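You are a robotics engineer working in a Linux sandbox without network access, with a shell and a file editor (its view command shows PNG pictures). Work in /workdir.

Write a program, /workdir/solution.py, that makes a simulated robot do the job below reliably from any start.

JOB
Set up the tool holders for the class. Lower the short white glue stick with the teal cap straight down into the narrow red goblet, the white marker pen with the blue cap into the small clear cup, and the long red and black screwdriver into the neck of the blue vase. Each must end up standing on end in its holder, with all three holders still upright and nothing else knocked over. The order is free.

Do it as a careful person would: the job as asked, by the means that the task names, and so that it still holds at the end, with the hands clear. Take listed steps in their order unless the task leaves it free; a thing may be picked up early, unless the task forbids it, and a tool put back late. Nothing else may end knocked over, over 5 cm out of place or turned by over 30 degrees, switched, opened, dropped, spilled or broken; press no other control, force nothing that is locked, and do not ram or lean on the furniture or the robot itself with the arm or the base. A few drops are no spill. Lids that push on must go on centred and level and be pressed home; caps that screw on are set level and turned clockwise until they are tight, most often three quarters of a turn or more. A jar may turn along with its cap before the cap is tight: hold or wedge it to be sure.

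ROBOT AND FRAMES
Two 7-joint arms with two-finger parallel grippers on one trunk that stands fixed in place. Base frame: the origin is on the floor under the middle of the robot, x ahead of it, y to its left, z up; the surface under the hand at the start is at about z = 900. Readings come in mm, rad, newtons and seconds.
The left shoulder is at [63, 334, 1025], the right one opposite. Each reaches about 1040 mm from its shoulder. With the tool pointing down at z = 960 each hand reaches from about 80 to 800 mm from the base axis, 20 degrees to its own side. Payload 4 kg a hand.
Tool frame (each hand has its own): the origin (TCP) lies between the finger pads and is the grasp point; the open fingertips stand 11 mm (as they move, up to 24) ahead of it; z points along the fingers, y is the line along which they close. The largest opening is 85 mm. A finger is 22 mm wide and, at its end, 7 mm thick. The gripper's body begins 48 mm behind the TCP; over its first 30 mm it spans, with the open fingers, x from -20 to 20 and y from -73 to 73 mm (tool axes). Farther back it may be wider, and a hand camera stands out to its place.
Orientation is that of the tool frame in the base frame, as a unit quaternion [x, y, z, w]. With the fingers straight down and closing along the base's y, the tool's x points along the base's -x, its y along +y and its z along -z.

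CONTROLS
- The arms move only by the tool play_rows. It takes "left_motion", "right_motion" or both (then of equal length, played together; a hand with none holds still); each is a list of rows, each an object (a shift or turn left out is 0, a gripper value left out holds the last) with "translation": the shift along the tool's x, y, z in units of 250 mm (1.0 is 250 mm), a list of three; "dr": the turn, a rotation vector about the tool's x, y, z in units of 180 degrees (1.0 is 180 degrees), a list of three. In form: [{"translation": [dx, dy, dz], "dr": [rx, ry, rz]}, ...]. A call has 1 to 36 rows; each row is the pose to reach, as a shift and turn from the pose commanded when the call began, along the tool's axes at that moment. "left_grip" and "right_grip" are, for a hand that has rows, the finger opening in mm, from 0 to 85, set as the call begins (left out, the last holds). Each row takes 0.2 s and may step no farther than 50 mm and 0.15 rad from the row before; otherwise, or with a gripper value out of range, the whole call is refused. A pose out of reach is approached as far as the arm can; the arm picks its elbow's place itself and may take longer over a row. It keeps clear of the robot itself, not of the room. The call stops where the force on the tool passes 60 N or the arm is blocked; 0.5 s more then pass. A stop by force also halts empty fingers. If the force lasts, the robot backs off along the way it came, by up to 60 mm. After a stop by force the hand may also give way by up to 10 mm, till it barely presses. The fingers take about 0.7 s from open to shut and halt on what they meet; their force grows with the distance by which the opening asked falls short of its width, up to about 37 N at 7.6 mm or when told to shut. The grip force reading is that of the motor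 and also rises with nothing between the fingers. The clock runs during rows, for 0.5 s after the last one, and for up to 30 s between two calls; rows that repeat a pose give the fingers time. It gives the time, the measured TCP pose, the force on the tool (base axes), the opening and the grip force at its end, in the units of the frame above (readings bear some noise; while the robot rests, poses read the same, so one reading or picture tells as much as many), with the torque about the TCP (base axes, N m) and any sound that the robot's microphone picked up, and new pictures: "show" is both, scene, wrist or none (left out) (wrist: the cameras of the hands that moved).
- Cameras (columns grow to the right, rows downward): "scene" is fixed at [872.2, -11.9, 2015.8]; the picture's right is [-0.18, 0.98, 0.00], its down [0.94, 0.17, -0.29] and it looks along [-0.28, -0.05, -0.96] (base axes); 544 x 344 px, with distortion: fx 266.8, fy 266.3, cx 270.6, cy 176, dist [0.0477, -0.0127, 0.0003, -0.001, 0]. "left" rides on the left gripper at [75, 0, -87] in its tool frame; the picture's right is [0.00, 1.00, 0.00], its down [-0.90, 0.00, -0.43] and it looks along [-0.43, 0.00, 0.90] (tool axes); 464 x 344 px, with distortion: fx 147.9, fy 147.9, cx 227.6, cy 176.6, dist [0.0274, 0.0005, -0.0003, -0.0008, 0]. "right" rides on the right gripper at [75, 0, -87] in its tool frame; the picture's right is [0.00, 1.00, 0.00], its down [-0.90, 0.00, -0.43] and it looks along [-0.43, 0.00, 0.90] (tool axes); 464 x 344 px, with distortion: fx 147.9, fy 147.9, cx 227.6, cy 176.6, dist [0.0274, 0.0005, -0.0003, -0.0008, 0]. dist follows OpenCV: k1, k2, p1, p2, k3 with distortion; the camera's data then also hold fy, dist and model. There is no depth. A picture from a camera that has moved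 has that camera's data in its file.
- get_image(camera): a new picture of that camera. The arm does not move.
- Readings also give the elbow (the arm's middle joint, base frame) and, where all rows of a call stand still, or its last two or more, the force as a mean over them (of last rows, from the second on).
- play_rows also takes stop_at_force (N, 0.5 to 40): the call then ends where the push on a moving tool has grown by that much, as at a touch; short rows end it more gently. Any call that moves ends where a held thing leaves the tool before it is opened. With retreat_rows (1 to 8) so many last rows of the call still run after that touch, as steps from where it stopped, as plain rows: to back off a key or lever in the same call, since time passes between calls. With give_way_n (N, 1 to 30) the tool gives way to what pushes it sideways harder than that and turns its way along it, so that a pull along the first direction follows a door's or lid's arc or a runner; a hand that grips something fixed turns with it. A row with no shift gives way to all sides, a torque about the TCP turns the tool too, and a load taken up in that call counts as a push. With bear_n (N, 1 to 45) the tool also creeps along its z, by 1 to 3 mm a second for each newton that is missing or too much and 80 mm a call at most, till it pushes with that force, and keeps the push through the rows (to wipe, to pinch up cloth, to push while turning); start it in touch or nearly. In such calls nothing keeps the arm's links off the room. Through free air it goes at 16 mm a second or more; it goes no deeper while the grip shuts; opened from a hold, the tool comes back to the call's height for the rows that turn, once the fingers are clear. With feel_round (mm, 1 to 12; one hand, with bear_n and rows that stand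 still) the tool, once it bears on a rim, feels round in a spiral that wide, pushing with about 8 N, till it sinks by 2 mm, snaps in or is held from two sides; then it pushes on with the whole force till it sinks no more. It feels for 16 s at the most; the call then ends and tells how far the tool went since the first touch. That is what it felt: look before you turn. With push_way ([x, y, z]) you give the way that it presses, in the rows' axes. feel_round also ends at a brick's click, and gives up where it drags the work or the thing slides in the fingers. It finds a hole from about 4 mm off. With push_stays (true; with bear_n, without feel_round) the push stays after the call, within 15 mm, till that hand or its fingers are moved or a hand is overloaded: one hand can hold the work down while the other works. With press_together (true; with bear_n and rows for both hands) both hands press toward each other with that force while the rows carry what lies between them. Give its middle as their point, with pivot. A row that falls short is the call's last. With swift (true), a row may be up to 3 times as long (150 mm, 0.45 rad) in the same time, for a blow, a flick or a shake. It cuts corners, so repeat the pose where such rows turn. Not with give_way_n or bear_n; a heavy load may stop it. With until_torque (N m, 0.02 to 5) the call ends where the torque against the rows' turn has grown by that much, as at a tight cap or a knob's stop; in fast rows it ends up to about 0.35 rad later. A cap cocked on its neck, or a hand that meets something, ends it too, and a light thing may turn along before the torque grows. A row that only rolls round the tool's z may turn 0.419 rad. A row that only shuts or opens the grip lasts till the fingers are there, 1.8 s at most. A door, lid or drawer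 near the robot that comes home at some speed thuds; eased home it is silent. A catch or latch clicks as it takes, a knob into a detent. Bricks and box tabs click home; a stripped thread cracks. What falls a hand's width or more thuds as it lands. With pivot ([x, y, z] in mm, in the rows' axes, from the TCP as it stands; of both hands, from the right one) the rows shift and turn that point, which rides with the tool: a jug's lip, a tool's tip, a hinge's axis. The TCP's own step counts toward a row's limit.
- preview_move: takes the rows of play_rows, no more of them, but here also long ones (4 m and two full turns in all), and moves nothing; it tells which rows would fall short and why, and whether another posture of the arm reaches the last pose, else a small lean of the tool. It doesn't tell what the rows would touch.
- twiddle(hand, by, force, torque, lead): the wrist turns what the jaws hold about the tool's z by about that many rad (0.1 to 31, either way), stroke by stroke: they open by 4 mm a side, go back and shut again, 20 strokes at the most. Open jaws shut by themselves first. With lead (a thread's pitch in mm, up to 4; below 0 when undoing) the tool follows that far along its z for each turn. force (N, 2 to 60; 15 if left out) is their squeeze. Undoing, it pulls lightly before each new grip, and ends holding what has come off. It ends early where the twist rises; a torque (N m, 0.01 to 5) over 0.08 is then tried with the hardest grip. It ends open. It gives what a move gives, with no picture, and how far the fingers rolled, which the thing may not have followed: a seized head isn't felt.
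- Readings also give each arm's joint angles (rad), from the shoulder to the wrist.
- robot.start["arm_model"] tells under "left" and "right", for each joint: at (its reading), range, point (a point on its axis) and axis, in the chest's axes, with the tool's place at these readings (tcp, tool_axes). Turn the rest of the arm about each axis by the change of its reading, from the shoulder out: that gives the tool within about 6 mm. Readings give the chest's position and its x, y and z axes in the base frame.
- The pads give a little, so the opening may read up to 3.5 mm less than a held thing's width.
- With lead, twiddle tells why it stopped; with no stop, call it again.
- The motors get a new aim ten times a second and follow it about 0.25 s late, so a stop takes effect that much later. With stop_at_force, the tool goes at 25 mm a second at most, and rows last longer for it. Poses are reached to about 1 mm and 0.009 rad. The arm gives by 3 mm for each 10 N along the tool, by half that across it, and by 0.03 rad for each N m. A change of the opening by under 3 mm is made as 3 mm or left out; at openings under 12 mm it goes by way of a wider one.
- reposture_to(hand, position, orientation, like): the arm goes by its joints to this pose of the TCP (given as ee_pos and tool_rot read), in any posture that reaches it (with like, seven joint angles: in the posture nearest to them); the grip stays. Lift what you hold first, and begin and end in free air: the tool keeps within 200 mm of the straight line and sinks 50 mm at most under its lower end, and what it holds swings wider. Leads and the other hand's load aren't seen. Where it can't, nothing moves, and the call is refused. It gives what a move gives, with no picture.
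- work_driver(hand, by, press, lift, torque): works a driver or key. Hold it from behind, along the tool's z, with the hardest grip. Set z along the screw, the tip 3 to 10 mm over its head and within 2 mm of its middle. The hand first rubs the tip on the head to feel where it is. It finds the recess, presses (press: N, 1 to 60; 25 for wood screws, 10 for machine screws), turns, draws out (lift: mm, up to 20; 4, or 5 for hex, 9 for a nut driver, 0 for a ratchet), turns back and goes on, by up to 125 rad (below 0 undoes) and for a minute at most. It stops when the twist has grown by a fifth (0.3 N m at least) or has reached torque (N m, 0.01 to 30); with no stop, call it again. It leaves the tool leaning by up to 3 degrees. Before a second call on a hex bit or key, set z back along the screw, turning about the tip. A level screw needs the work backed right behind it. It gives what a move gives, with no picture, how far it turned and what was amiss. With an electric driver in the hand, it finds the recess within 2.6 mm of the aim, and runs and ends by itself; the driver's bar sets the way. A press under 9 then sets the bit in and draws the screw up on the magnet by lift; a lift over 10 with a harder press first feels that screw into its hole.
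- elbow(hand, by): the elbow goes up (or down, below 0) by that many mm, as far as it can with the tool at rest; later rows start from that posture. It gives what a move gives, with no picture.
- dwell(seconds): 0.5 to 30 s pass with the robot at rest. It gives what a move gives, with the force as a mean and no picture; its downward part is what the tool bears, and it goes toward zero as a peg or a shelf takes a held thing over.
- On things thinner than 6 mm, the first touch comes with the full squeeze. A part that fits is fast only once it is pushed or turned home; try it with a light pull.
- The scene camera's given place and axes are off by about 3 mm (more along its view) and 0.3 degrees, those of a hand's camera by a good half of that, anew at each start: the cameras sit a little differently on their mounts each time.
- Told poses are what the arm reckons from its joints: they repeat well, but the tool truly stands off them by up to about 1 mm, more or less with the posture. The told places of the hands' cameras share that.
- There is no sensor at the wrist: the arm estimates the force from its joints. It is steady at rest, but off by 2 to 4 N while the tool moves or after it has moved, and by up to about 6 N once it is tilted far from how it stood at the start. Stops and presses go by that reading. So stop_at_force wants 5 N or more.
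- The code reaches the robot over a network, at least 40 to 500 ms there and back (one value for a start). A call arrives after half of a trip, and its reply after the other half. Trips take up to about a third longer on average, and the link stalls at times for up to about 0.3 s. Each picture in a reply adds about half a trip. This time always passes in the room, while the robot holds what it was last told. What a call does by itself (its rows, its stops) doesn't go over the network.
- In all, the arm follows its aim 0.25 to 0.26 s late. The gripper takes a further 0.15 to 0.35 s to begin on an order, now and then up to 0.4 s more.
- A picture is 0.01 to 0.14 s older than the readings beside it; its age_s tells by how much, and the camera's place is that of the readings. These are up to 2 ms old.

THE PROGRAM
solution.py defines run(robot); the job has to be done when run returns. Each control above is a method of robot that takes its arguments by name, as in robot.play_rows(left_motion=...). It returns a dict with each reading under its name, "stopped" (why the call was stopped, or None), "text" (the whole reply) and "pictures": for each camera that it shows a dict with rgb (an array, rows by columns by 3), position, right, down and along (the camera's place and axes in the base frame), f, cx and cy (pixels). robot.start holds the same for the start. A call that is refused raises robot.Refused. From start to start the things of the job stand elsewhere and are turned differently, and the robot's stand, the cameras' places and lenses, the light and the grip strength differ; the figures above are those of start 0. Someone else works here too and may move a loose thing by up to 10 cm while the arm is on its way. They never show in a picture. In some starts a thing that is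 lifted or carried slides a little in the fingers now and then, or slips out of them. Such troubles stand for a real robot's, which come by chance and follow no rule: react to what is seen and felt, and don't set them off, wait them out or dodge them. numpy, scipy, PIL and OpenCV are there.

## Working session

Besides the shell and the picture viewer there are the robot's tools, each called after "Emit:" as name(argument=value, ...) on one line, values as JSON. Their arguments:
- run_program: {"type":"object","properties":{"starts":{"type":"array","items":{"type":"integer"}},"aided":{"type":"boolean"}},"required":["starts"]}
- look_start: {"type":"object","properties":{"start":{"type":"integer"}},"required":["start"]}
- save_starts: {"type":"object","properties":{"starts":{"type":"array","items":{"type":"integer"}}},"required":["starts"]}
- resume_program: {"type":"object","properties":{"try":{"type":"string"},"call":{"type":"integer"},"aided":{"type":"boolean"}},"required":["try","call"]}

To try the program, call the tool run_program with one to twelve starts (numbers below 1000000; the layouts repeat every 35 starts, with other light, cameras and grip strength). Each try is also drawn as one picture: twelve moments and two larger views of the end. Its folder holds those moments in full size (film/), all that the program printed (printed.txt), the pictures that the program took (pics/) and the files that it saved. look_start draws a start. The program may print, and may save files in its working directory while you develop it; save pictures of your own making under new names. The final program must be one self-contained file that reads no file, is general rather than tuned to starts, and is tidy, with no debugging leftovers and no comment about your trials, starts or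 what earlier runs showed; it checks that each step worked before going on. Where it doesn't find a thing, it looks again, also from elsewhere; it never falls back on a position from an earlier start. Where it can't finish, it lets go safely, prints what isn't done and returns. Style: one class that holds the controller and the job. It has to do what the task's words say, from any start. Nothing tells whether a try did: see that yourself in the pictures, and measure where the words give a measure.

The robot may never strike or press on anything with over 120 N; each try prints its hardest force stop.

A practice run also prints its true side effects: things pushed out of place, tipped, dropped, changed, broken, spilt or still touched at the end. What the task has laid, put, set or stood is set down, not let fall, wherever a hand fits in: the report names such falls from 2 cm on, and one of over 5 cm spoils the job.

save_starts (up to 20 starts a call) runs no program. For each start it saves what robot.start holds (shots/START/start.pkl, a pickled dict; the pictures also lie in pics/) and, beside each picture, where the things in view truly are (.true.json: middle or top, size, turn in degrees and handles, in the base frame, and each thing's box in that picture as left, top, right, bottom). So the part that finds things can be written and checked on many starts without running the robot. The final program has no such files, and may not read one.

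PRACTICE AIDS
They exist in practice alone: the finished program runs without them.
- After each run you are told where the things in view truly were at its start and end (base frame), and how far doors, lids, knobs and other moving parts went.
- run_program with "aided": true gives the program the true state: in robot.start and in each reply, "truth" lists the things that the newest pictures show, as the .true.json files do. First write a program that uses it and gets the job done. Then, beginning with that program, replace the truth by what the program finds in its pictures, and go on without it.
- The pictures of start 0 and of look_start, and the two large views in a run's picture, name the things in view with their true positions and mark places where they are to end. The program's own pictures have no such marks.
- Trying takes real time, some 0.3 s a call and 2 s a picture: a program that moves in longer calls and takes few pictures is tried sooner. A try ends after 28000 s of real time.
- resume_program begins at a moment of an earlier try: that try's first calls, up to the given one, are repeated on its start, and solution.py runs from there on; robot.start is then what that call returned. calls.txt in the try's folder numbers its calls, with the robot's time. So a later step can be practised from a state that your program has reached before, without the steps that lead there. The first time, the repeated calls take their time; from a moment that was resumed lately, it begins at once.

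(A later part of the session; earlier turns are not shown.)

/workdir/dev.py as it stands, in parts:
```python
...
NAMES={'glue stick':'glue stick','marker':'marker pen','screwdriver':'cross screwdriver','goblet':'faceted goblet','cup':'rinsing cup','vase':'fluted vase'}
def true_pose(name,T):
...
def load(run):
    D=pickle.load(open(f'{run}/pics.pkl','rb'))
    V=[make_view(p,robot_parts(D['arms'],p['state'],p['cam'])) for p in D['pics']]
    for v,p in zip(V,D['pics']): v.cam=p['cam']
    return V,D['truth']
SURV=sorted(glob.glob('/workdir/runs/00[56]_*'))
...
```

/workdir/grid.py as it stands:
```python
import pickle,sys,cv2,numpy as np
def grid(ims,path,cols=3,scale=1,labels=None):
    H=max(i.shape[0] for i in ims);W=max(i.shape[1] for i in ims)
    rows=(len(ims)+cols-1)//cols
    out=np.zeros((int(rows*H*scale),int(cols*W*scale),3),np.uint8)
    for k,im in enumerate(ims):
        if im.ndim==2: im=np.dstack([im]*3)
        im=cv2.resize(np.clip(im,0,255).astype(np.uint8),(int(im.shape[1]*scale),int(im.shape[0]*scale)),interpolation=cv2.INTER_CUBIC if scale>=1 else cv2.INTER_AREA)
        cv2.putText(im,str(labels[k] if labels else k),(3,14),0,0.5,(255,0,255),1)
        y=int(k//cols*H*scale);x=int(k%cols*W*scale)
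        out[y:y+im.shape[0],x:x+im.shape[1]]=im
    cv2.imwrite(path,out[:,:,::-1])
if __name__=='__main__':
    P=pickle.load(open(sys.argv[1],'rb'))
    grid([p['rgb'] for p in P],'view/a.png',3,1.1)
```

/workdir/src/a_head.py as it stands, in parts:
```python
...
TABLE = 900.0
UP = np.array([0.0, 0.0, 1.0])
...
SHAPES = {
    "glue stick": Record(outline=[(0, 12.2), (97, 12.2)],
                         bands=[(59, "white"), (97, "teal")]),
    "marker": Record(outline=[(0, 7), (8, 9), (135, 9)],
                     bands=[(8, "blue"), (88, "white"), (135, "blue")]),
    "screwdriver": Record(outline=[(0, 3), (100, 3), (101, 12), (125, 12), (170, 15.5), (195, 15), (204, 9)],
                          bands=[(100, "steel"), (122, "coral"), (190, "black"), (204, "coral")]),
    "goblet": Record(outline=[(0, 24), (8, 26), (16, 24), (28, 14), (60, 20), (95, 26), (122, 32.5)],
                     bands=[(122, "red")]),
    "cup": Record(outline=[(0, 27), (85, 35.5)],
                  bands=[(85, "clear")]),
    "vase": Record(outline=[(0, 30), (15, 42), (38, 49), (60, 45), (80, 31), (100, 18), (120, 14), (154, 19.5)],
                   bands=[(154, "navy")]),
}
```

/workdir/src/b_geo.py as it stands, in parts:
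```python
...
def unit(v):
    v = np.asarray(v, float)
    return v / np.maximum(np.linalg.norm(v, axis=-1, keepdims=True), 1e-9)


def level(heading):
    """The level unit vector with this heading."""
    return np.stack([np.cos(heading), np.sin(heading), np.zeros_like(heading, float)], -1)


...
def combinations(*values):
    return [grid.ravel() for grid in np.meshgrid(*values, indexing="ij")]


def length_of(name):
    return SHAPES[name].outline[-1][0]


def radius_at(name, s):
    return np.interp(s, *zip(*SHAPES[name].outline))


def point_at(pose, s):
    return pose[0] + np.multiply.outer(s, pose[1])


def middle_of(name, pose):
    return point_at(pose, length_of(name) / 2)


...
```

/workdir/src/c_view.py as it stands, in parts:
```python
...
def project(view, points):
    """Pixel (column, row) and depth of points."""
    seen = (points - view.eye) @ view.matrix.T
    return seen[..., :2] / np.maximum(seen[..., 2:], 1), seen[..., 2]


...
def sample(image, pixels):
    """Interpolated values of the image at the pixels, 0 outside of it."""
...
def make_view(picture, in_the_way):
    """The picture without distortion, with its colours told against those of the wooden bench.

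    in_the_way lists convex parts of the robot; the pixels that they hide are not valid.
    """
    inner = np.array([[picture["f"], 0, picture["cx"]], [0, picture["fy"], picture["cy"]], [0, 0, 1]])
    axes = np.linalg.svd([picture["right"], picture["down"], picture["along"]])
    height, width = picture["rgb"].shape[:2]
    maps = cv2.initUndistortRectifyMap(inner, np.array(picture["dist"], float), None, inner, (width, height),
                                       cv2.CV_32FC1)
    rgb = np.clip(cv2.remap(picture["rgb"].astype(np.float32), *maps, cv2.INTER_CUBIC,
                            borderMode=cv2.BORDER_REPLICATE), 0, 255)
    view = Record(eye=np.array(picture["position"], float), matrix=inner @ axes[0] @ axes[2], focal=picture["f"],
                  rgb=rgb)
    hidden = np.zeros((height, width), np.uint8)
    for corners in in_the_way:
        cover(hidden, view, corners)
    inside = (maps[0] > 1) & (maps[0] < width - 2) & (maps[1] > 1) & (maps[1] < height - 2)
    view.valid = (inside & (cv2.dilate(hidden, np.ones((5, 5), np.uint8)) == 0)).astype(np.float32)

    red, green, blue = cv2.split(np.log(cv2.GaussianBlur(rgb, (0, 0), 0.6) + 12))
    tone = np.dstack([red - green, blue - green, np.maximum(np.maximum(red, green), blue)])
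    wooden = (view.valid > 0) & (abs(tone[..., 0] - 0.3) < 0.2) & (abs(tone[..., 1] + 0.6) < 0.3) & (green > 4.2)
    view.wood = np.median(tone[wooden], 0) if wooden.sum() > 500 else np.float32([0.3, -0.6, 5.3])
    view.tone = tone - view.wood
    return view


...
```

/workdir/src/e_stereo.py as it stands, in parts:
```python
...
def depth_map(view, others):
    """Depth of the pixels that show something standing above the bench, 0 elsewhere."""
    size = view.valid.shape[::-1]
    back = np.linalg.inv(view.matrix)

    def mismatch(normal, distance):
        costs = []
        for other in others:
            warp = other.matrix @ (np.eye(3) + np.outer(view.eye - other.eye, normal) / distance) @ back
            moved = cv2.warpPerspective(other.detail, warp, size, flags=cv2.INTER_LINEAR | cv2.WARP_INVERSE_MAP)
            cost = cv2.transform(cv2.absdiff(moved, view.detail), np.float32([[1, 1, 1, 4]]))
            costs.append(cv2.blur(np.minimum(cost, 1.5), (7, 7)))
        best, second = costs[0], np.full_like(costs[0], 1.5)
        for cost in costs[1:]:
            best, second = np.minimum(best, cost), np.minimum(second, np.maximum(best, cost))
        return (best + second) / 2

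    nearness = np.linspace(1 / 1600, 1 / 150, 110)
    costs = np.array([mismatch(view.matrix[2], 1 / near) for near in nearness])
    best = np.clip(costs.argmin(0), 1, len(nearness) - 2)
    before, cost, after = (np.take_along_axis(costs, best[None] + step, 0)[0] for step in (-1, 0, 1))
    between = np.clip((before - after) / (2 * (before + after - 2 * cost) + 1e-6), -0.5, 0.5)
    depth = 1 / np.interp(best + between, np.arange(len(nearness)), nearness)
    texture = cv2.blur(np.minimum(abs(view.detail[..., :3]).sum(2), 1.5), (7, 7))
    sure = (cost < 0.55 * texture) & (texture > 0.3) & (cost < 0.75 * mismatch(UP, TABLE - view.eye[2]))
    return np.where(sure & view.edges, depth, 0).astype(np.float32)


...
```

View /workdir/view/a.png

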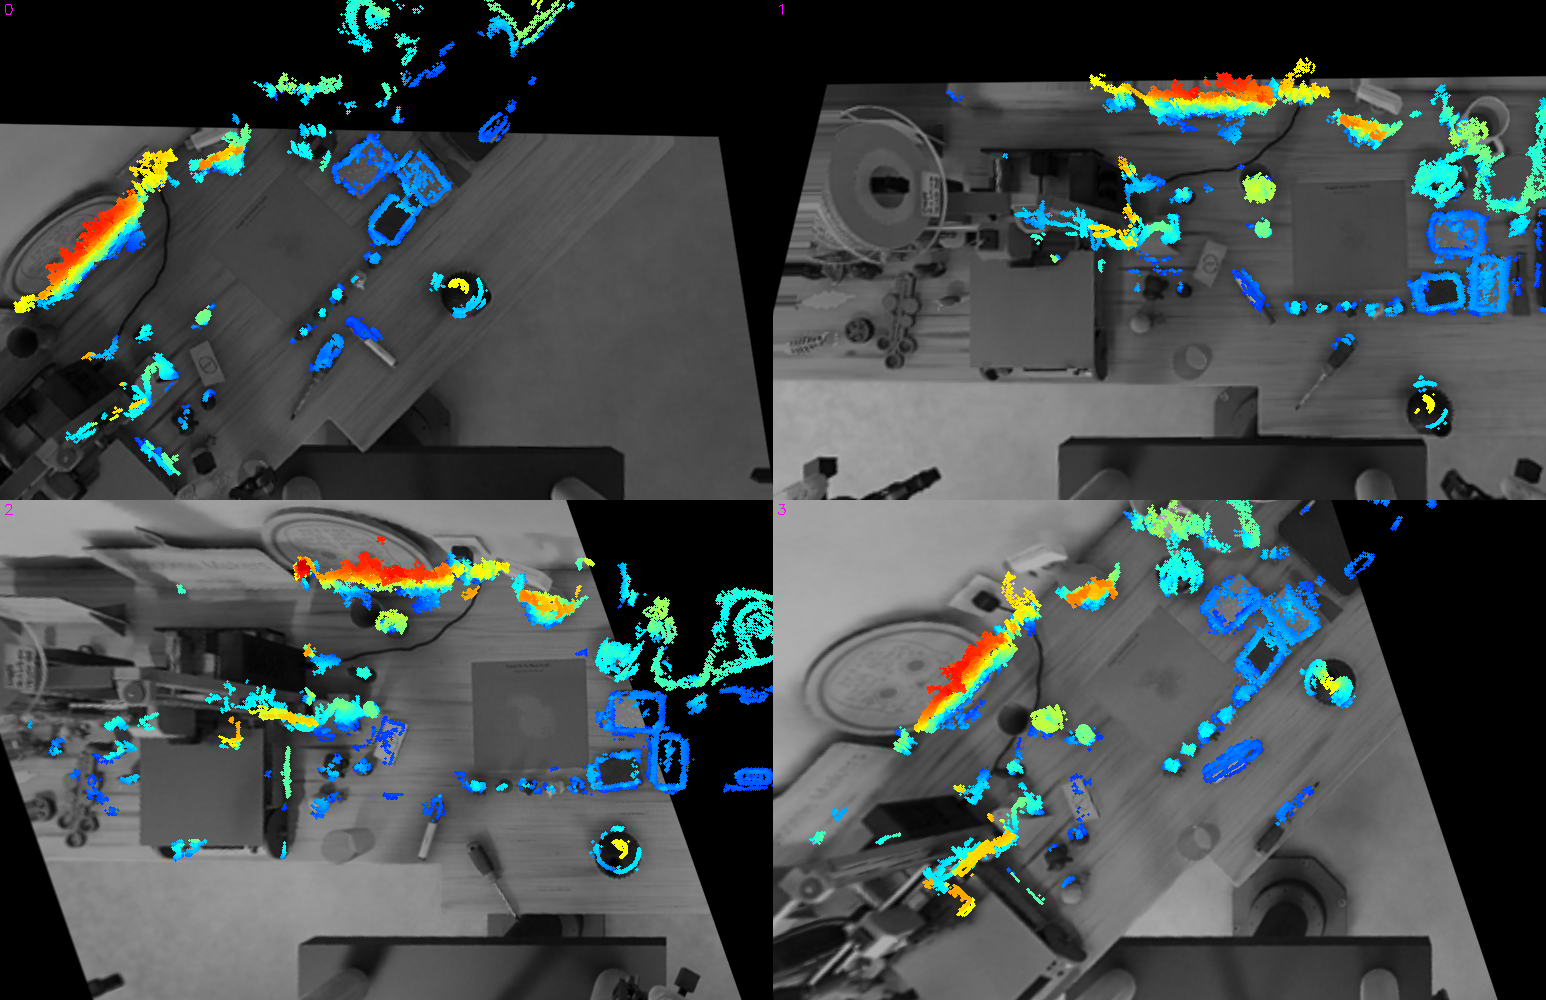

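```bash
cd /workdir
python3 - <<'E'
from dev import *
ims=[]
for run in SURV[::2]:
    V,T=load(run);p=true_pose('cup',T);c=middle_of('cup',p)
    sc=[(sample(cv2.erode(v.valid,np.ones((15,15))),project(v,c[None])[0])[0]*v.focal/project(v,c[None])[1][0],i) for i,v in enumerate(V)]
    for _,i in sorted(sc)[::-1][:5]:
        v=V[i];px=project(v,c[None])[0][0]
        M=np.array([[2,0,70-2*px[0]],[0,2,70-2*px[1]]])
        w=lambda im:cv2.warpAffine(im,M,(140,140),flags=cv2.INTER_CUBIC)
        ims+=[w(v.rgb),w(100+450*(v.tone[...,1]-0.5*v.tone[...,0]))]
grid(ims,'view/a.png',10,1,labels=['']*99)
E
```

```text
(no output)
```

View /workdir/view/a.png

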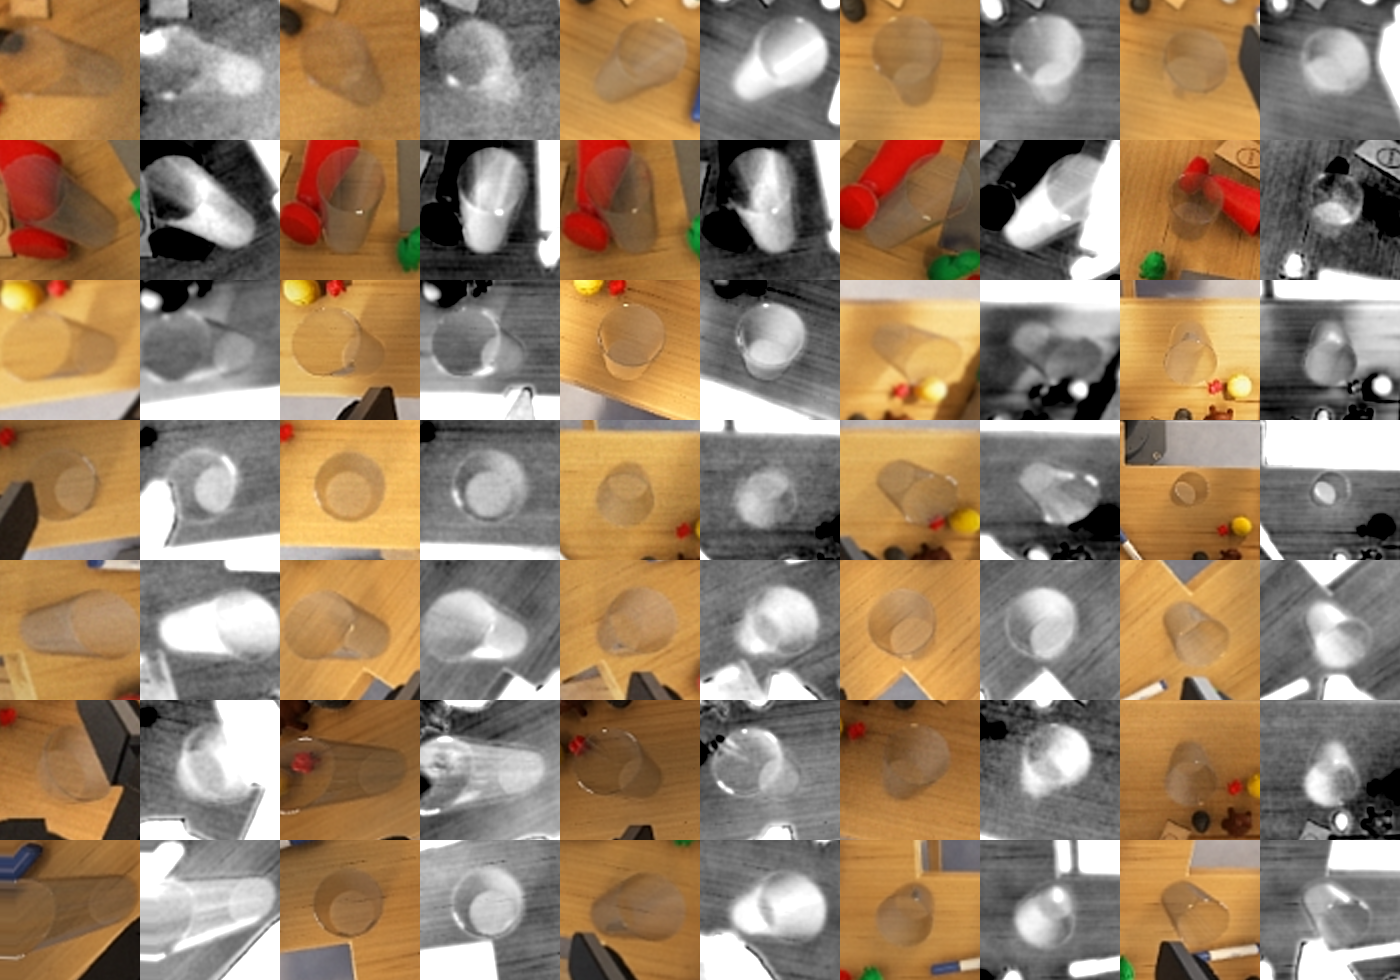

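```bash
cd /workdir && cat >> src/a_head.py <<'E'

# Middle and spread of log(R/G), log(B/G) and log(brightness), less those of the bench's wood.
# Steel and clear plastic have no tone of their own: they show as greyer than what is behind them.
TONES = {
    "teal": ((-0.90, 0.46, -0.45), (0.28, 0.20, 0.55)),
    "white": ((-0.24, 0.47, 0.10), (0.14, 0.16, 0.32)),
    "blue": ((-0.47, 0.93, -0.42), (0.16, 0.22, 0.55)),
    "navy": ((-0.55, 1.58, -0.75), (0.25, 0.40, 0.90)),
    "red": ((1.65, 0.15, -0.15), (0.55, 0.28, 0.80)),
    "coral": ((0.49, 0.40, -0.12), (0.22, 0.15, 0.45)),
    "black": ((-0.16, 0.42, -0.98), (0.14, 0.16, 0.38)),
}
E
cat > src/d_find.py <<'E'


# ---------------------------------------------------------------- finding things

def likeness(colour, tone):
    middle, spread = np.float32(TONES[colour])
    return np.exp(-0.5 * np.maximum((((tone - middle) / spread) ** 2).sum(-1) - 1, 0))


def edge_evidence(colour, inner, outer):
    """How much (0 to 1) two tones look like the inside and outside of a part of this colour."""
    if colour in TONES:
        return likeness(colour, inner) * (1 - 0.85 * likeness(colour, outer))
    greyer = (inner - outer) @ np.float32([-0.5, 1, 0])
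    return np.interp(greyer, [0.02, 0.09, 0.3, 0.45] if colour == "clear" else [0.04, 0.2, 0.7, 1], [0, 1, 1, 0])


def band_at(name, s):
    return np.searchsorted([end for end, _ in SHAPES[name].bands[:-1]], s)


def band_evidence(name, band, inner, outer):
    """edge_evidence for rows of tones, each by the colour of its band."""
    evidence = np.zeros(inner.shape[:-1], np.float32)
    for i, (_, colour) in enumerate(SHAPES[name].bands):
        evidence[band == i] = edge_evidence(colour, inner[band == i], outer[band == i])
    return evidence


def lying_pose(name):
    """The height of the foot's middle and the axis' slope when the thing lies on its side."""
    s, radius = np.array(SHAPES[name].outline, float).T
    slope = SHAPES[name].lying_slope
    return (radius * np.cos(slope) - s * np.sin(slope)).max(), slope


def resting_axes(name):
    """The axes with which the thing can rest on the bench, and the heights of its foot for each."""
    height, slope = lying_pose(name)
    axes = {"standing": [UP], "inverted": [-UP],
            "lying": level(np.radians(np.arange(0, 360, 10))) * np.cos(slope) + UP * np.sin(slope)}
    heights = {"standing": 0, "inverted": length_of(name), "lying": height}
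    rests = SHAPES[name].rests
    return [(np.array(axes[rest]), TABLE + heights[rest]) for rest in rests]


def rough_scores(name, feet, axes, views):
    """How well many poses agree with the pictures, judged by a few points in and round each."""
    length, slack = length_of(name), 6.0
    s = np.r_[np.linspace(0.04, 0.96, 9).repeat(2), 0, 1] * length
    side, end = np.r_[np.tile([1, -1], 9), 0, 0], np.r_[np.zeros(18), -1, 1]
    radius, band = radius_at(name, s), band_at(name, s)
    total, weight = np.zeros((2, len(s), len(feet)), np.float32)
    for view in views:
        sight = feet + axes * length / 2 - view.eye
        across = unit(np.cross(axes, sight))
        beyond = np.cross(axes, across) * np.sign((sight * axes).sum(1, keepdims=True))
        out = side[:, None, None] * across + end[:, None, None] * beyond
        pixels = [project(view, feet + np.multiply.outer(s + way * end, axes)
                          + np.maximum(radius + way, 0)[:, None, None] * out)[0] for way in (-slack, slack)]
        seen = sample(view.valid, pixels[0]) * sample(view.valid, pixels[1])
        seen *= np.minimum(2.5 * view.focal / np.linalg.norm(sight, axis=1), 1.5)
        total += seen * band_evidence(name, band, *(sample(view.tone, p) for p in pixels))
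        weight += seen
    shares = [(total[band == i].sum(0) / (weight[band == i] + 0.3).sum(0) + 0.03) ** np.mean(band == i)
              for i in set(band)]
    return np.prod(shares, 0)


def contour(name, pose, eye):
    """Points of the outline and of the bands' borders that are seen from the eye.

    With each come the way along the contour, a way out of its band, and that band.
    """
    foot, axis = pose
    height = (eye - foot) @ axis
    toward = eye - foot - height * axis
    off = max(np.linalg.norm(toward), 1e-3)
    toward = unit(toward + 1e-4 * np.cross(axis, [0.6, 0.8, 0.1]))
    length = length_of(name)
    profile = np.array([(0, 0), *SHAPES[name].outline, (length, 0)], float)
    steps = unit(np.diff(profile, axis=0))

    def facing(s, radius, angle, step):
        return step[..., 0] * (off * np.cos(angle) - radius) - step[..., 1] * (height - s)

    s = np.arange(1.5, length, 3.0)
    step = steps[np.searchsorted(profile[:, 0], s) - 1]
    cos = (radius_at(name, s) + step[:, 1] / step[:, 0] * (height - s)) / off
    # Rows: s, angle round the axis, (ds, dr, round) along the contour, (ds, dr) outward.
    rows = [(at, sign * np.arccos(c), *d, 0, -d[1], d[0])
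            for at, c, d in zip(s, cos, step) if abs(c) < 1 for sign in (1, -1)]
    for (at, radius), before, after in zip(profile[1:-1], steps, steps[1:]):
        if before[0] * after[1] < before[1] * after[0]:
            angles = np.arange(0, 2 * np.pi, 3 / radius)
            rim = facing(at, radius, angles, before) * facing(at, radius, angles, after) < 0
            rows += [(at, angle, 0, 0, 1, *unit(before - after)) for angle in angles[rim]]
    outline_rows = len(rows)
    for at, _ in SHAPES[name].bands[:-1]:
        angles = np.linspace(-1, 1, 7)
        front = facing(at, radius_at(name, at), angles, np.array([1.0, 0])) > 0.25 * np.hypot(off, height - at)
        rows += [(at + 0.01, angle, 0, 0, 1, -1, 0) for angle in angles[front]]
    s, angle, *ways = np.array(rows).T[..., None]
    radial = toward * np.cos(angle) + np.cross(axis, toward) * np.sin(angle)
    points = foot + s * axis + radius_at(name, s) * radial
    along = ways[0] * axis + ways[1] * radial + ways[2] * np.cross(axis, radial)
    outward = ways[3] * axis + ways[4] * radial

    travel = np.arange(-length, length, 4.0)
    probes = points[:, None] + unit(eye - points)[:, None] * travel[:, None] - foot
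    up = probes @ axis
    within = (up > 0.5) & (up < length - 0.5) & ((probes ** 2).sum(2) - up ** 2 < (radius_at(name, up) - 0.7) ** 2)
    within[outline_rows:, travel < 3] = False
    seen = ~within.any(1)
    return points[seen], along[seen], outward[seen], band_at(name, s[seen, 0])


def contour_edges(name, pose, view, reach):
    """Where the picture has the edges that belong to the contour, looking `reach` pixels either way.

    Gives per contour point: its place, how its offset changes with its place, the offset of the
    edge in pixels, how sure that is (0 to 1), its band, and the whole contour's number of points.
    """
    points, along, outward, band = contour(name, pose, view.eye)
    pixels, depth = project(view, points)
    normal = unit(project(view, points + along)[0] - pixels)[:, ::-1] * [1, -1]
    normal *= np.sign((normal * (project(view, points + outward)[0] - pixels)).sum(1, keepdims=True))
    offsets = np.arange(-round(2 * reach) - 4, round(2 * reach) + 5) / 2
    line = pixels[:, None] + normal[:, None] * offsets[:, None]
    valid = sample(view.valid, line) > 0.99
    seen = valid[:, abs(offsets) <= 2].all(1) & (depth > 15)
    tone, rgb, valid = sample(view.tone, line[seen]), sample(view.rgb, line[seen]), valid[seen]
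    evidence = band_evidence(name, band[seen], tone[:, :-8], tone[:, 8:]) * valid[:, :-8] * valid[:, 8:]
    strength = np.linalg.norm(rgb[:, 2:-6] - rgb[:, 6:-2], axis=2)
    weight = np.sqrt(evidence) * strength ** 3 * np.exp(-2 * (offsets[4:-4] / reach) ** 2) + 1e-9
    weight /= weight.sum(1, keepdims=True)
    slope = (normal @ view.matrix[:2] - (normal * pixels).sum(1, keepdims=True) * view.matrix[2]) / depth[:, None]
    return points[seen], slope[seen], weight @ offsets[4:-4], (weight * evidence).sum(1), band[seen], len(seen)


def fit_pose(name, pose, views, freedom, frame=np.eye(3), pivot=None, search=8.0):
    """Draws the pose onto the edges in the pictures, from up to `search` mm away.

    freedom gives the shifts along and the turns about the frame's axes that are to be expected.
    The result has the pose, its score (0 to 1) and how many whole contours' worth was in sight.
    """
    pivot = middle_of(name, pose) if pivot is None else pivot
    stiffness = np.diag(1 / np.maximum(freedom, 1e-4) ** 2)
    change, now = np.zeros(6), pose
    for span in search * np.array([1, 1, 0.7, 0.5, 0.35, 0.25, 0, 0, 0]):
        normal, pull = stiffness.copy(), -stiffness @ change
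        sure_of, seen_of, sighted = *np.zeros((2, len(SHAPES[name].bands))), 0.0
        for view in views:
            scale = view.focal / np.linalg.norm(middle_of(name, now) - view.eye)
            points, slope, offset, sure, band, count = contour_edges(name, now, view, max(span * scale, 2.5))
            rows = np.hstack([slope @ frame, np.cross(points - pivot - frame @ change[:3], slope) @ frame])
            weight = 0.3 * sure / (1 + (offset / max(span * scale / 2, 1)) ** 2)
            normal += rows.T @ (rows * weight[:, None])
            pull += rows.T @ (1.3 * offset * weight)
            np.add.at(sure_of, band, scale * sure * np.exp(-0.5 * (offset / max(1.2, 1.2 * scale)) ** 2))
            np.add.at(seen_of, band, scale)
            sighted += len(band) / max(count, 1)
        change += np.linalg.solve(normal, pull)
        turn = Rotation.from_rotvec(frame @ change[3:])
        now = pivot + frame @ change[:3] + turn.apply(pose[0] - pivot), turn.apply(pose[1])
    score = np.prod((sure_of / (seen_of + 1e-6) + 0.02) ** (seen_of / (seen_of.sum() + 1e-6))) * (sighted > 0.15)
    return Record(pose=now, score=score, sighted=sighted)


def fit_resting(name, pose, views, search=8.0):
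    return fit_pose(name, pose, views, [30, 30, 0.8, 0, 0, 0.3], search=search)


def find_resting(name, views, middle=(0, 0), within=1150, tries=4):
    """The best fits of the thing at rest on the bench within this distance of a place."""
    x, y = combinations(*[np.arange(-within, within, 6.0)] * 2)
    cells = np.stack([x + middle[0], y + middle[1], 0 * x], 1)[np.hypot(x, y) < within]
    cells = cells[(cells[:, 0] > -150) & (np.linalg.norm(cells, axis=1) > 220)]
    key, colour = SHAPES[name].key, SHAPES[name].bands[band_at(name, SHAPES[name].key)][1]
    feet, axes = [], []
    for ways, height in resting_axes(name):
        spots = cells + UP * (height + key * ways[0, 2])
        total, weight = np.zeros((2, len(spots)))
        for view in views:
            pixels = project(view, spots)[0]
            total += sample(key_map(view, colour) * view.valid, pixels)
            weight += sample(view.valid, pixels)
        share = total / (weight + 0.5)
        spots = spots[np.argsort(-share)[:min((share > 0.25).sum(), 12000 // len(ways))]]
        feet.append((spots[:, None] - key * ways).reshape(-1, 3))
        axes.append(np.tile(ways, (len(spots), 1)))
    feet, axes = np.concatenate(feet), np.concatenate(axes)
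    scores, fits = rough_scores(name, feet, axes, views), []
    least = 0.55 * scores.max(initial=0.2)
    while len(fits) < tries and scores.max(initial=0) > least:
        best = scores.argmax()
        fits.append(fit_resting(name, (feet[best], axes[best]), views))
        fits[-1].rough = scores[best]
        scores[(np.linalg.norm(feet + key * axes - point_at((feet[best], axes[best]), key), axis=1) < 30)
               & (axes @ axes[best] > 0.9)] = 0
    return sorted(fits, key=lambda fit: -fit.score)


def key_map(view, colour):
    """How much each pixel looks like this colour."""
    if colour in TONES:
        return likeness(colour, view.tone)
    grey = cv2.GaussianBlur(view.tone @ np.float32([-0.5, 1, 0]), (0, 0), 1.5)
    wooden = np.float32(abs(grey) < 0.2)
    around = cv2.blur(grey * wooden, (71, 71)) / (cv2.blur(wooden, (71, 71)) + 0.01)
    return np.float32(np.interp(grey - around, [0.02, 0.08, 0.33, 0.45], [0, 1, 1, 0]))
E
python3 - <<'E'
s=open('/workdir/src/a_head.py').read()
s=s.replace('(97, "teal")]),','(97, "teal")],\n                         key=82, rests=("standing", "lying"), lying_slope=0),')
s=s.replace('(135, "blue")]),','(135, "blue")],\n                     key=110, rests=("lying",), lying_slope=0),')
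s=s.replace('(204, "coral")]),','(204, "coral")],\n                          key=111, rests=("lying",), lying_slope=0),')
s=s.replace('(122, "red")]),','(122, "red")],\n                     key=45, rests=("standing", "inverted", "lying"), lying_slope=0.055),')
s=s.replace('(85, "clear")]),','(85, "clear")],\n                  key=8, rests=("standing",), lying_slope=0.1),')
s=s.replace('(154, "navy")]),','(154, "navy")],\n                   key=100, rests=("standing",), lying_slope=0),')
open('/workdir/src/a_head.py','w').write(s)
E
cat > t_find.py <<'E'
from dev import *
for run in (sys.argv[1:] or SURV):
    V,T=load(run);t=time.time();out=run.split('start')[1].ljust(4)
    for n in NAMES:
        F=find_resting(n,V);p=true_pose(n,T)
        if not F: out+=f'|{n[:3]} NONE';continue
        f=F[0];e=middle_of(n,f.pose)-T[NAMES[n]]['centre']
        other=[g.score for g in F[1:] if np.linalg.norm(g.pose[0]-f.pose[0])>15]
        out+='|%s %4.1f %3.0f %.2f/%.2f'%(n[:3],np.hypot(*e[:2]),np.degrees(np.arccos(min(1,f.pose[1]@(UP if p is None else p[1])))),f.score,max(other,default=0))
    print(out,'%.0fs'%(time.time()-t))
E
python3 t_find.py
```

```text
0   |glu  2.1   0 0.68/0.41|mar  0.7   0 0.54/0.00|scr  2.0   1 0.61/0.28|gob  1.7   0 0.70/0.55|cup  0.8   0 0.66/0.60|vas  2.3   0 0.51/0.00 6s
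12  |glu  3.7   0 0.73/0.48|mar  5.7   1 0.71/0.00|scr  5.0   1 0.63/0.00|gob  3.7   0 0.82/0.60|cup 567.0   0 0.57/0.52|vas  1.2   0 0.49/0.00 5s
18  |glu  3.9   0 0.73/0.48|mar  1.8   0 0.68/0.00|scr  2.3   1 0.60/0.00|gob  3.0  87 0.66/0.40|cup 443.8   0 0.64/0.64|vas  0.9   0 0.53/0.00 6s
9   |glu  2.6   0 0.76/0.45|mar  3.4   0 0.73/0.00|scr  2.0   1 0.71/0.00|gob  3.8   0 0.54/0.31|cup 694.8   0 0.60/0.54|vas  1.4   0 0.60/0.00 5s
100 |glu  3.9   0 0.70/0.43|mar  2.0   0 0.60/0.00|scr  0.5   1 0.59/0.25|gob  4.9   0 0.74/0.53|cup 682.5   0 0.59/0.50|vas  2.4   0 0.39/0.00 6s
103 |glu  3.1   0 0.70/0.46|mar  2.6   0 0.65/0.00|scr  4.0   1 0.58/0.20|gob  3.8   0 0.77/0.54|cup  2.6   0 0.74/0.57|vas  1.7   0 0.57/0.00 6s
71  |glu  4.2   0 0.75/0.44|mar  4.6   0 0.69/0.00|scr  4.3   0 0.66/0.39|gob  5.1   0 0.77/0.51|cup 618.0   0 0.60/0.58|vas  4.6   0 0.52/0.00 6s
73  |glu  5.9   0 0.75/0.51|mar  3.2   0 0.77/0.38|scr  2.4   0 0.65/0.00|gob  6.3   0 0.83/0.57|cup 573.5   0 0.55/0.51|vas  1.3   0 0.52/0.00 6s
80  |glu  5.0   0 0.75/0.50|mar  4.9   1 0.66/0.00|scr  5.3   1 0.59/0.34|gob  4.3   0 0.75/0.51|cup  2.3   0 0.71/0.55|vas  3.2   0 0.71/0.00 6s
84  |glu  2.0   0 0.63/0.53|mar  1.2   0 0.75/0.00|scr  1.5   0 0.65/0.00|gob  5.6   0 0.85/0.64|cup  1.4   0 0.71/0.61|vas  3.0   0 0.50/0.00 6s
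86  |glu  4.6   0 0.76/0.51|mar  3.3   0 0.78/0.00|scr  0.9   1 0.68/0.43|gob  4.9   0 0.85/0.60|cup  2.9   0 0.65/0.55|vas  1.7   0 0.71/0.00 6s
87  |glu  5.5   0 0.81/0.46|mar  3.3   2 0.64/0.00|scr  1.7   1 0.60/0.00|gob  4.8   0 0.82/0.56|cup  3.6   0 0.66/0.57|vas  1.3   0 0.61/0.00 6s
96  |glu  2.3   0 0.77/0.51|mar  3.6   0 0.70/0.00|scr  0.5   0 0.65/0.00|gob  4.5  87 0.71/0.53|cup  0.8   0 0.58/0.55|vas  3.0   0 0.67/0.00 6s
97  |glu  6.6   0 0.63/0.47|mar  4.3   0 0.53/0.00|scr  3.6   0 0.44/0.25|gob  5.1   0 0.65/0.43|cup 650.1   0 0.55/0.54|vas  6.9   0 0.53/0.00 6s
```

```bash
cd /workdir && python3 - <<'E'
from dev import *
for run in SURV:
    V,T=load(run);out=run.split('start')[1].ljust(4)
    for f in find_resting('cup',V):
        out+='| %s %.2f %.2f'%((middle_of('cup',f.pose)-T['rinsing cup']['centre'])[:2].round(),f.score,f.rough)
    print(out)
    out='     '
    for n in NAMES:
        if n!='cup':
            F=find_resting(n,V);f=F[0]
            out+='|%s %s %.2f/%.2f'%(n[:3],(middle_of(n,f.pose)-T[NAMES[n]]['centre']).round().astype(int),f.rough,max([g.rough for g in F if np.linalg.norm(middle_of(n,g.pose)-middle_of(n,f.pose))>80],default=0))
    print(out)
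E
```

```text
0   | [ 0. -1.] 0.66 0.71| [ 321. -462.] 0.60 0.80| [545. 194.] 0.56 0.67| [ 290. -453.] 0.45 0.60
     |glu [-1  2  1] 0.79/0.48|mar [ 1 -1  1] 0.57/0.00|scr [ 1 -1  0] 0.62/0.35|gob [-1  1  0] 0.60/0.00|vas [ 0 -2  0] 0.72/0.00
12  | [   2. -567.] 0.57 0.73| [   1. -563.] 0.52 0.63| [422. -12.] 0.52 0.63| [-159. -394.] 0.36 0.60
     |glu [0 4 0] 0.86/0.53|mar [-1  6 -1] 0.66/0.00|scr [2 5 1] 0.67/0.00|gob [-2  3 -1] 0.77/0.46|vas [0 1 0] 0.70/0.00
18  | [ 231. -379.] 0.64 0.82| [0. 1.] 0.64 0.71| [ 230. -379.] 0.64 0.66| [ 244. -523.] 0.50 0.59
     |glu [2 3 0] 0.80/0.57|mar [-1  1 -2] 0.77/0.00|scr [-1  2 -1] 0.46/0.00|gob [0 3 1] 0.47/0.50|vas [-1 -1  0] 0.63/0.00
9   | [ 683. -126.] 0.60 0.71| [ 680. -126.] 0.58 0.63| [-2.  2.] 0.54 0.58| [376. 506.] 0.50 0.59
     |glu [-3  1  1] 0.83/0.52|mar [-3  0  0] 0.78/0.00|scr [-2  0  1] 0.77/0.00|gob [-3  3  0] 0.54/0.43|vas [ 0 -1  1] 0.67/0.00
100 | [ 386. -563.] 0.59 0.80| [ 379. -560.] 0.58 0.61| [570. 159.] 0.50 0.58| [ 147. -558.] 0.39 0.61
     |glu [1 4 1] 0.79/0.50|mar [ 0  2 -1] 0.61/0.00|scr [ 0  0 -1] 0.62/0.35|gob [ 4  3 -2] 0.73/0.00|vas [ 1 -2  0] 0.57/0.00
103 | [1. 2.] 0.74 0.85| [ 220. -393.] 0.57 0.76| [108. 702.] 0.46 0.61| [ 190. -522.] 0.42 0.59
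     |glu [1 3 0] 0.80/0.48|mar [1 2 0] 0.68/0.00|scr [ 0  4 -1] 0.43/0.25|gob [ 2  3 -1] 0.80/0.44|vas [ 1 -2 -1] 0.71/0.00
71  | [601. 142.] 0.60 0.69| [ 371. -525.] 0.58 0.81| [ 374. -525.] 0.56 0.70| [ 134. -519.] 0.44 0.64
     |glu [4 0 0] 0.83/0.48|mar [ 4 -2 -1] 0.66/0.00|scr [ 3 -3  1] 0.67/0.51|gob [ 5 -1  0] 0.77/0.00|vas [ 1 -4  0] 0.63/0.00
73  | [ 449. -357.] 0.55 0.67| [ 442. -353.] 0.54 0.76| [2. 2.] 0.51 0.63| [ 207. -349.] 0.39 0.63
     |glu [ 6  2 -2] 0.86/0.55|mar [ 3  2 -2] 0.84/0.00|scr [ 2  1 -2] 0.64/0.00|gob [ 6  1 -2] 0.83/0.46|vas [ 1  0 -1] 0.58/0.00
80  | [-2.  2.] 0.71 0.74| [539.  50.] 0.55 0.79| [239. 671.] 0.50 0.57| [230. 657.] 0.46 0.62
     |glu [-3  4  3] 0.83/0.51|mar [ 1  5 -1] 0.71/0.00|scr [-4  4 -1] 0.59/0.33|gob [-3  3  2] 0.79/0.00|vas [2 2 1] 0.75/0.00
84  | [ 1. -0.] 0.71 0.72| [ 347. -530.] 0.61 0.69| [ 347. -530.] 0.61 0.78| [580. 139.] 0.54 0.64
     |glu [ 2  0 -1] 0.71/0.55|mar [-1  1 -1] 0.78/0.00|scr [-1  0 -3] 0.66/0.00|gob [ 6  1 -3] 0.72/0.50|vas [ 0 -3  0] 0.68/0.00
86  | [-0.  3.] 0.65 0.70| [ 345. -533.] 0.55 0.73| [ 337. -524.] 0.51 0.65| [ 313. -659.] 0.39 0.62
     |glu [0 5 1] 0.86/0.53|mar [0 3 0] 0.81/0.00|scr [-1  0  0] 0.55/0.45|gob [-1  5  2] 0.88/0.49|vas [0 2 4] 0.67/0.00
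87  | [1. 3.] 0.66 0.69| [ 377. -397.] 0.57 0.73| [602. 269.] 0.51 0.58| [ 341. -525.] 0.37 0.58
     |glu [4 3 0] 0.84/0.51|mar [1 3 0] 0.67/0.00|scr [ 2 -1 -1] 0.56/0.00|gob [ 3  3 -1] 0.86/0.48|vas [ 0 -1  0] 0.68/0.00
96  | [1. 0.] 0.58 0.66| [ 406. -380.] 0.55 0.77| [ 388. -517.] 0.41 0.61| [ 164. -375.] 0.39 0.58
     |glu [2 1 0] 0.82/0.56|mar [ 3  1 -1] 0.71/0.00|scr [ 0  0 -3] 0.49/0.00|gob [ 4  1 -1] 0.59/0.00|vas [ 1 -3  0] 0.65/0.00
97  | [644. -91.] 0.55 0.76| [657. -82.] 0.54 0.66| [132. 420.] 0.46 0.62| [ 486. -269.] 0.38 0.61
     |glu [-1  6  1] 0.69/0.48|mar [ 2  4 -1] 0.62/0.00|scr [-3 -1 -1] 0.39/0.28|gob [-3  4  2] 0.68/0.45|vas [ 7  1 -1] 0.68/0.00
```

```bash
cd /workdir && python3 - <<'E'
s=open('/workdir/src/c_view.py').read()
s=s.replace('''[[picture["f"], 0, picture["cx"]], [0, picture["fy"], picture["cy"]], [0, 0, 1]]''','''[[picture["f"], 0, picture["cx"] - 0.5], [0, picture["fy"], picture["cy"] - 0.5], [0, 0, 1]]''')
open('/workdir/src/c_view.py','w').write(s)
s=open('/workdir/src/d_find.py').read()
a=s.index('    greyer = (inner');b=s.index('\n\ndef band_at')
s=s[:a]+'''    greyer = (inner - outer) @ GREY
    if colour == "steel":
        return np.interp(greyer, [0.04, 0.2, 0.7, 1], [0, 1, 1, 0])
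    return (np.interp(greyer, [0.02, 0.08, 0.3, 0.42], [0, 1, 1, 0]) * np.interp(outer @ GREY, [0.12, 0.3], [1, 0])
            * np.interp(inner[..., 2] - outer[..., 2], [-0.4, -0.22, 0.1, 0.25], [0, 1, 1, 0]))
'''+s[b:]
s=s.replace('view.tone @ np.float32([-0.5, 1, 0])','view.tone @ GREY')
open('/workdir/src/d_find.py','w').write(s)
open('/workdir/src/a_head.py','a').write('GREY = np.float32([-0.5, 1, 0])\n')
E
python3 t_find.py
```

```text
0   |glu  3.2   0 0.68/0.41|mar  1.6   0 0.55/0.00|scr  2.0   1 0.64/0.00|gob  3.9   0 0.70/0.56|cup  1.8   0 0.68/0.39|vas  2.2   0 0.51/0.00 6s
12  |glu  3.6   0 0.74/0.49|mar  5.8   1 0.71/0.00|scr  4.8   1 0.64/0.00|gob  3.4   0 0.83/0.60|cup  2.1   0 0.43/0.42|vas  1.8   0 0.51/0.00 5s
18  |glu  2.4   0 0.70/0.47|mar  2.3   0 0.65/0.00|scr  1.8   1 0.61/0.00|gob 722.7  87 0.42/0.40|cup  1.8   0 0.57/0.43|vas  1.9   0 0.53/0.00 6s
9   |glu  2.5   0 0.75/0.45|mar  3.9   0 0.73/0.00|scr  1.6   1 0.68/0.00|gob  3.7   0 0.52/0.30|cup  2.0   0 0.50/0.33|vas  2.0   0 0.60/0.00 5s
100 |glu  2.7   0 0.71/0.45|mar  1.3   0 0.63/0.00|scr  0.5   2 0.58/0.25|gob  2.8   0 0.75/0.54|cup  1.8   0 0.46/0.36|vas  3.1   0 0.40/0.00 6s
103 |glu  2.0   0 0.70/0.45|mar  1.6   0 0.67/0.00|scr  3.6   2 0.57/0.28|gob  2.0   0 0.76/0.54|cup  1.7   0 0.73/0.00|vas  1.6   0 0.57/0.00 7s
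71  |glu  2.5   0 0.77/0.45|mar  3.8   0 0.71/0.00|scr  3.3   0 0.70/0.39|gob  3.5   0 0.80/0.52|cup  1.4   0 0.60/0.52|vas  4.1   0 0.53/0.00 6s
73  |glu  4.7   0 0.73/0.51|mar  0.9   0 0.76/0.38|scr  2.3   0 0.65/0.00|gob  4.4   0 0.82/0.54|cup  2.4   0 0.51/0.33|vas  1.1   0 0.54/0.00 6s
80  |glu  4.9   0 0.78/0.51|mar  3.7   0 0.67/0.30|scr  4.7   1 0.61/0.00|gob  3.7   0 0.76/0.53|cup  2.4   0 0.72/0.51|vas  1.5   0 0.71/0.00 6s
84  |glu  1.0   0 0.64/0.52|mar  2.2   0 0.74/0.00|scr  2.3   0 0.65/0.00|gob  3.4   0 0.87/0.64|cup  0.4   0 0.73/0.35|vas  3.2   0 0.49/0.00 6s
86  |glu  3.8   0 0.76/0.53|mar  2.8   0 0.78/0.33|scr  1.0   1 0.67/0.43|gob  3.7   0 0.84/0.61|cup  2.2   0 0.63/0.40|vas  1.6   0 0.72/0.00 6s
87  |glu  3.7   0 0.84/0.49|mar  2.5   1 0.73/0.00|scr  2.0   0 0.67/0.00|gob  2.9   0 0.84/0.56|cup  2.8   0 0.66/0.32|vas  1.6   0 0.65/0.00 5s
96  |glu  0.5   0 0.79/0.52|mar  2.2   0 0.72/0.00|scr  1.4   1 0.67/0.00|gob  1.8  87 0.71/0.54|cup  0.9   0 0.54/0.39|vas  2.6   0 0.70/0.00 6s
97  |glu  4.5   0 0.66/0.51|mar  2.8   0 0.55/0.00|scr  3.4   0 0.46/0.25|gob  3.9   0 0.68/0.45|cup  3.7   0 0.53/0.38|vas  5.9   0 0.53/0.00 6s
```

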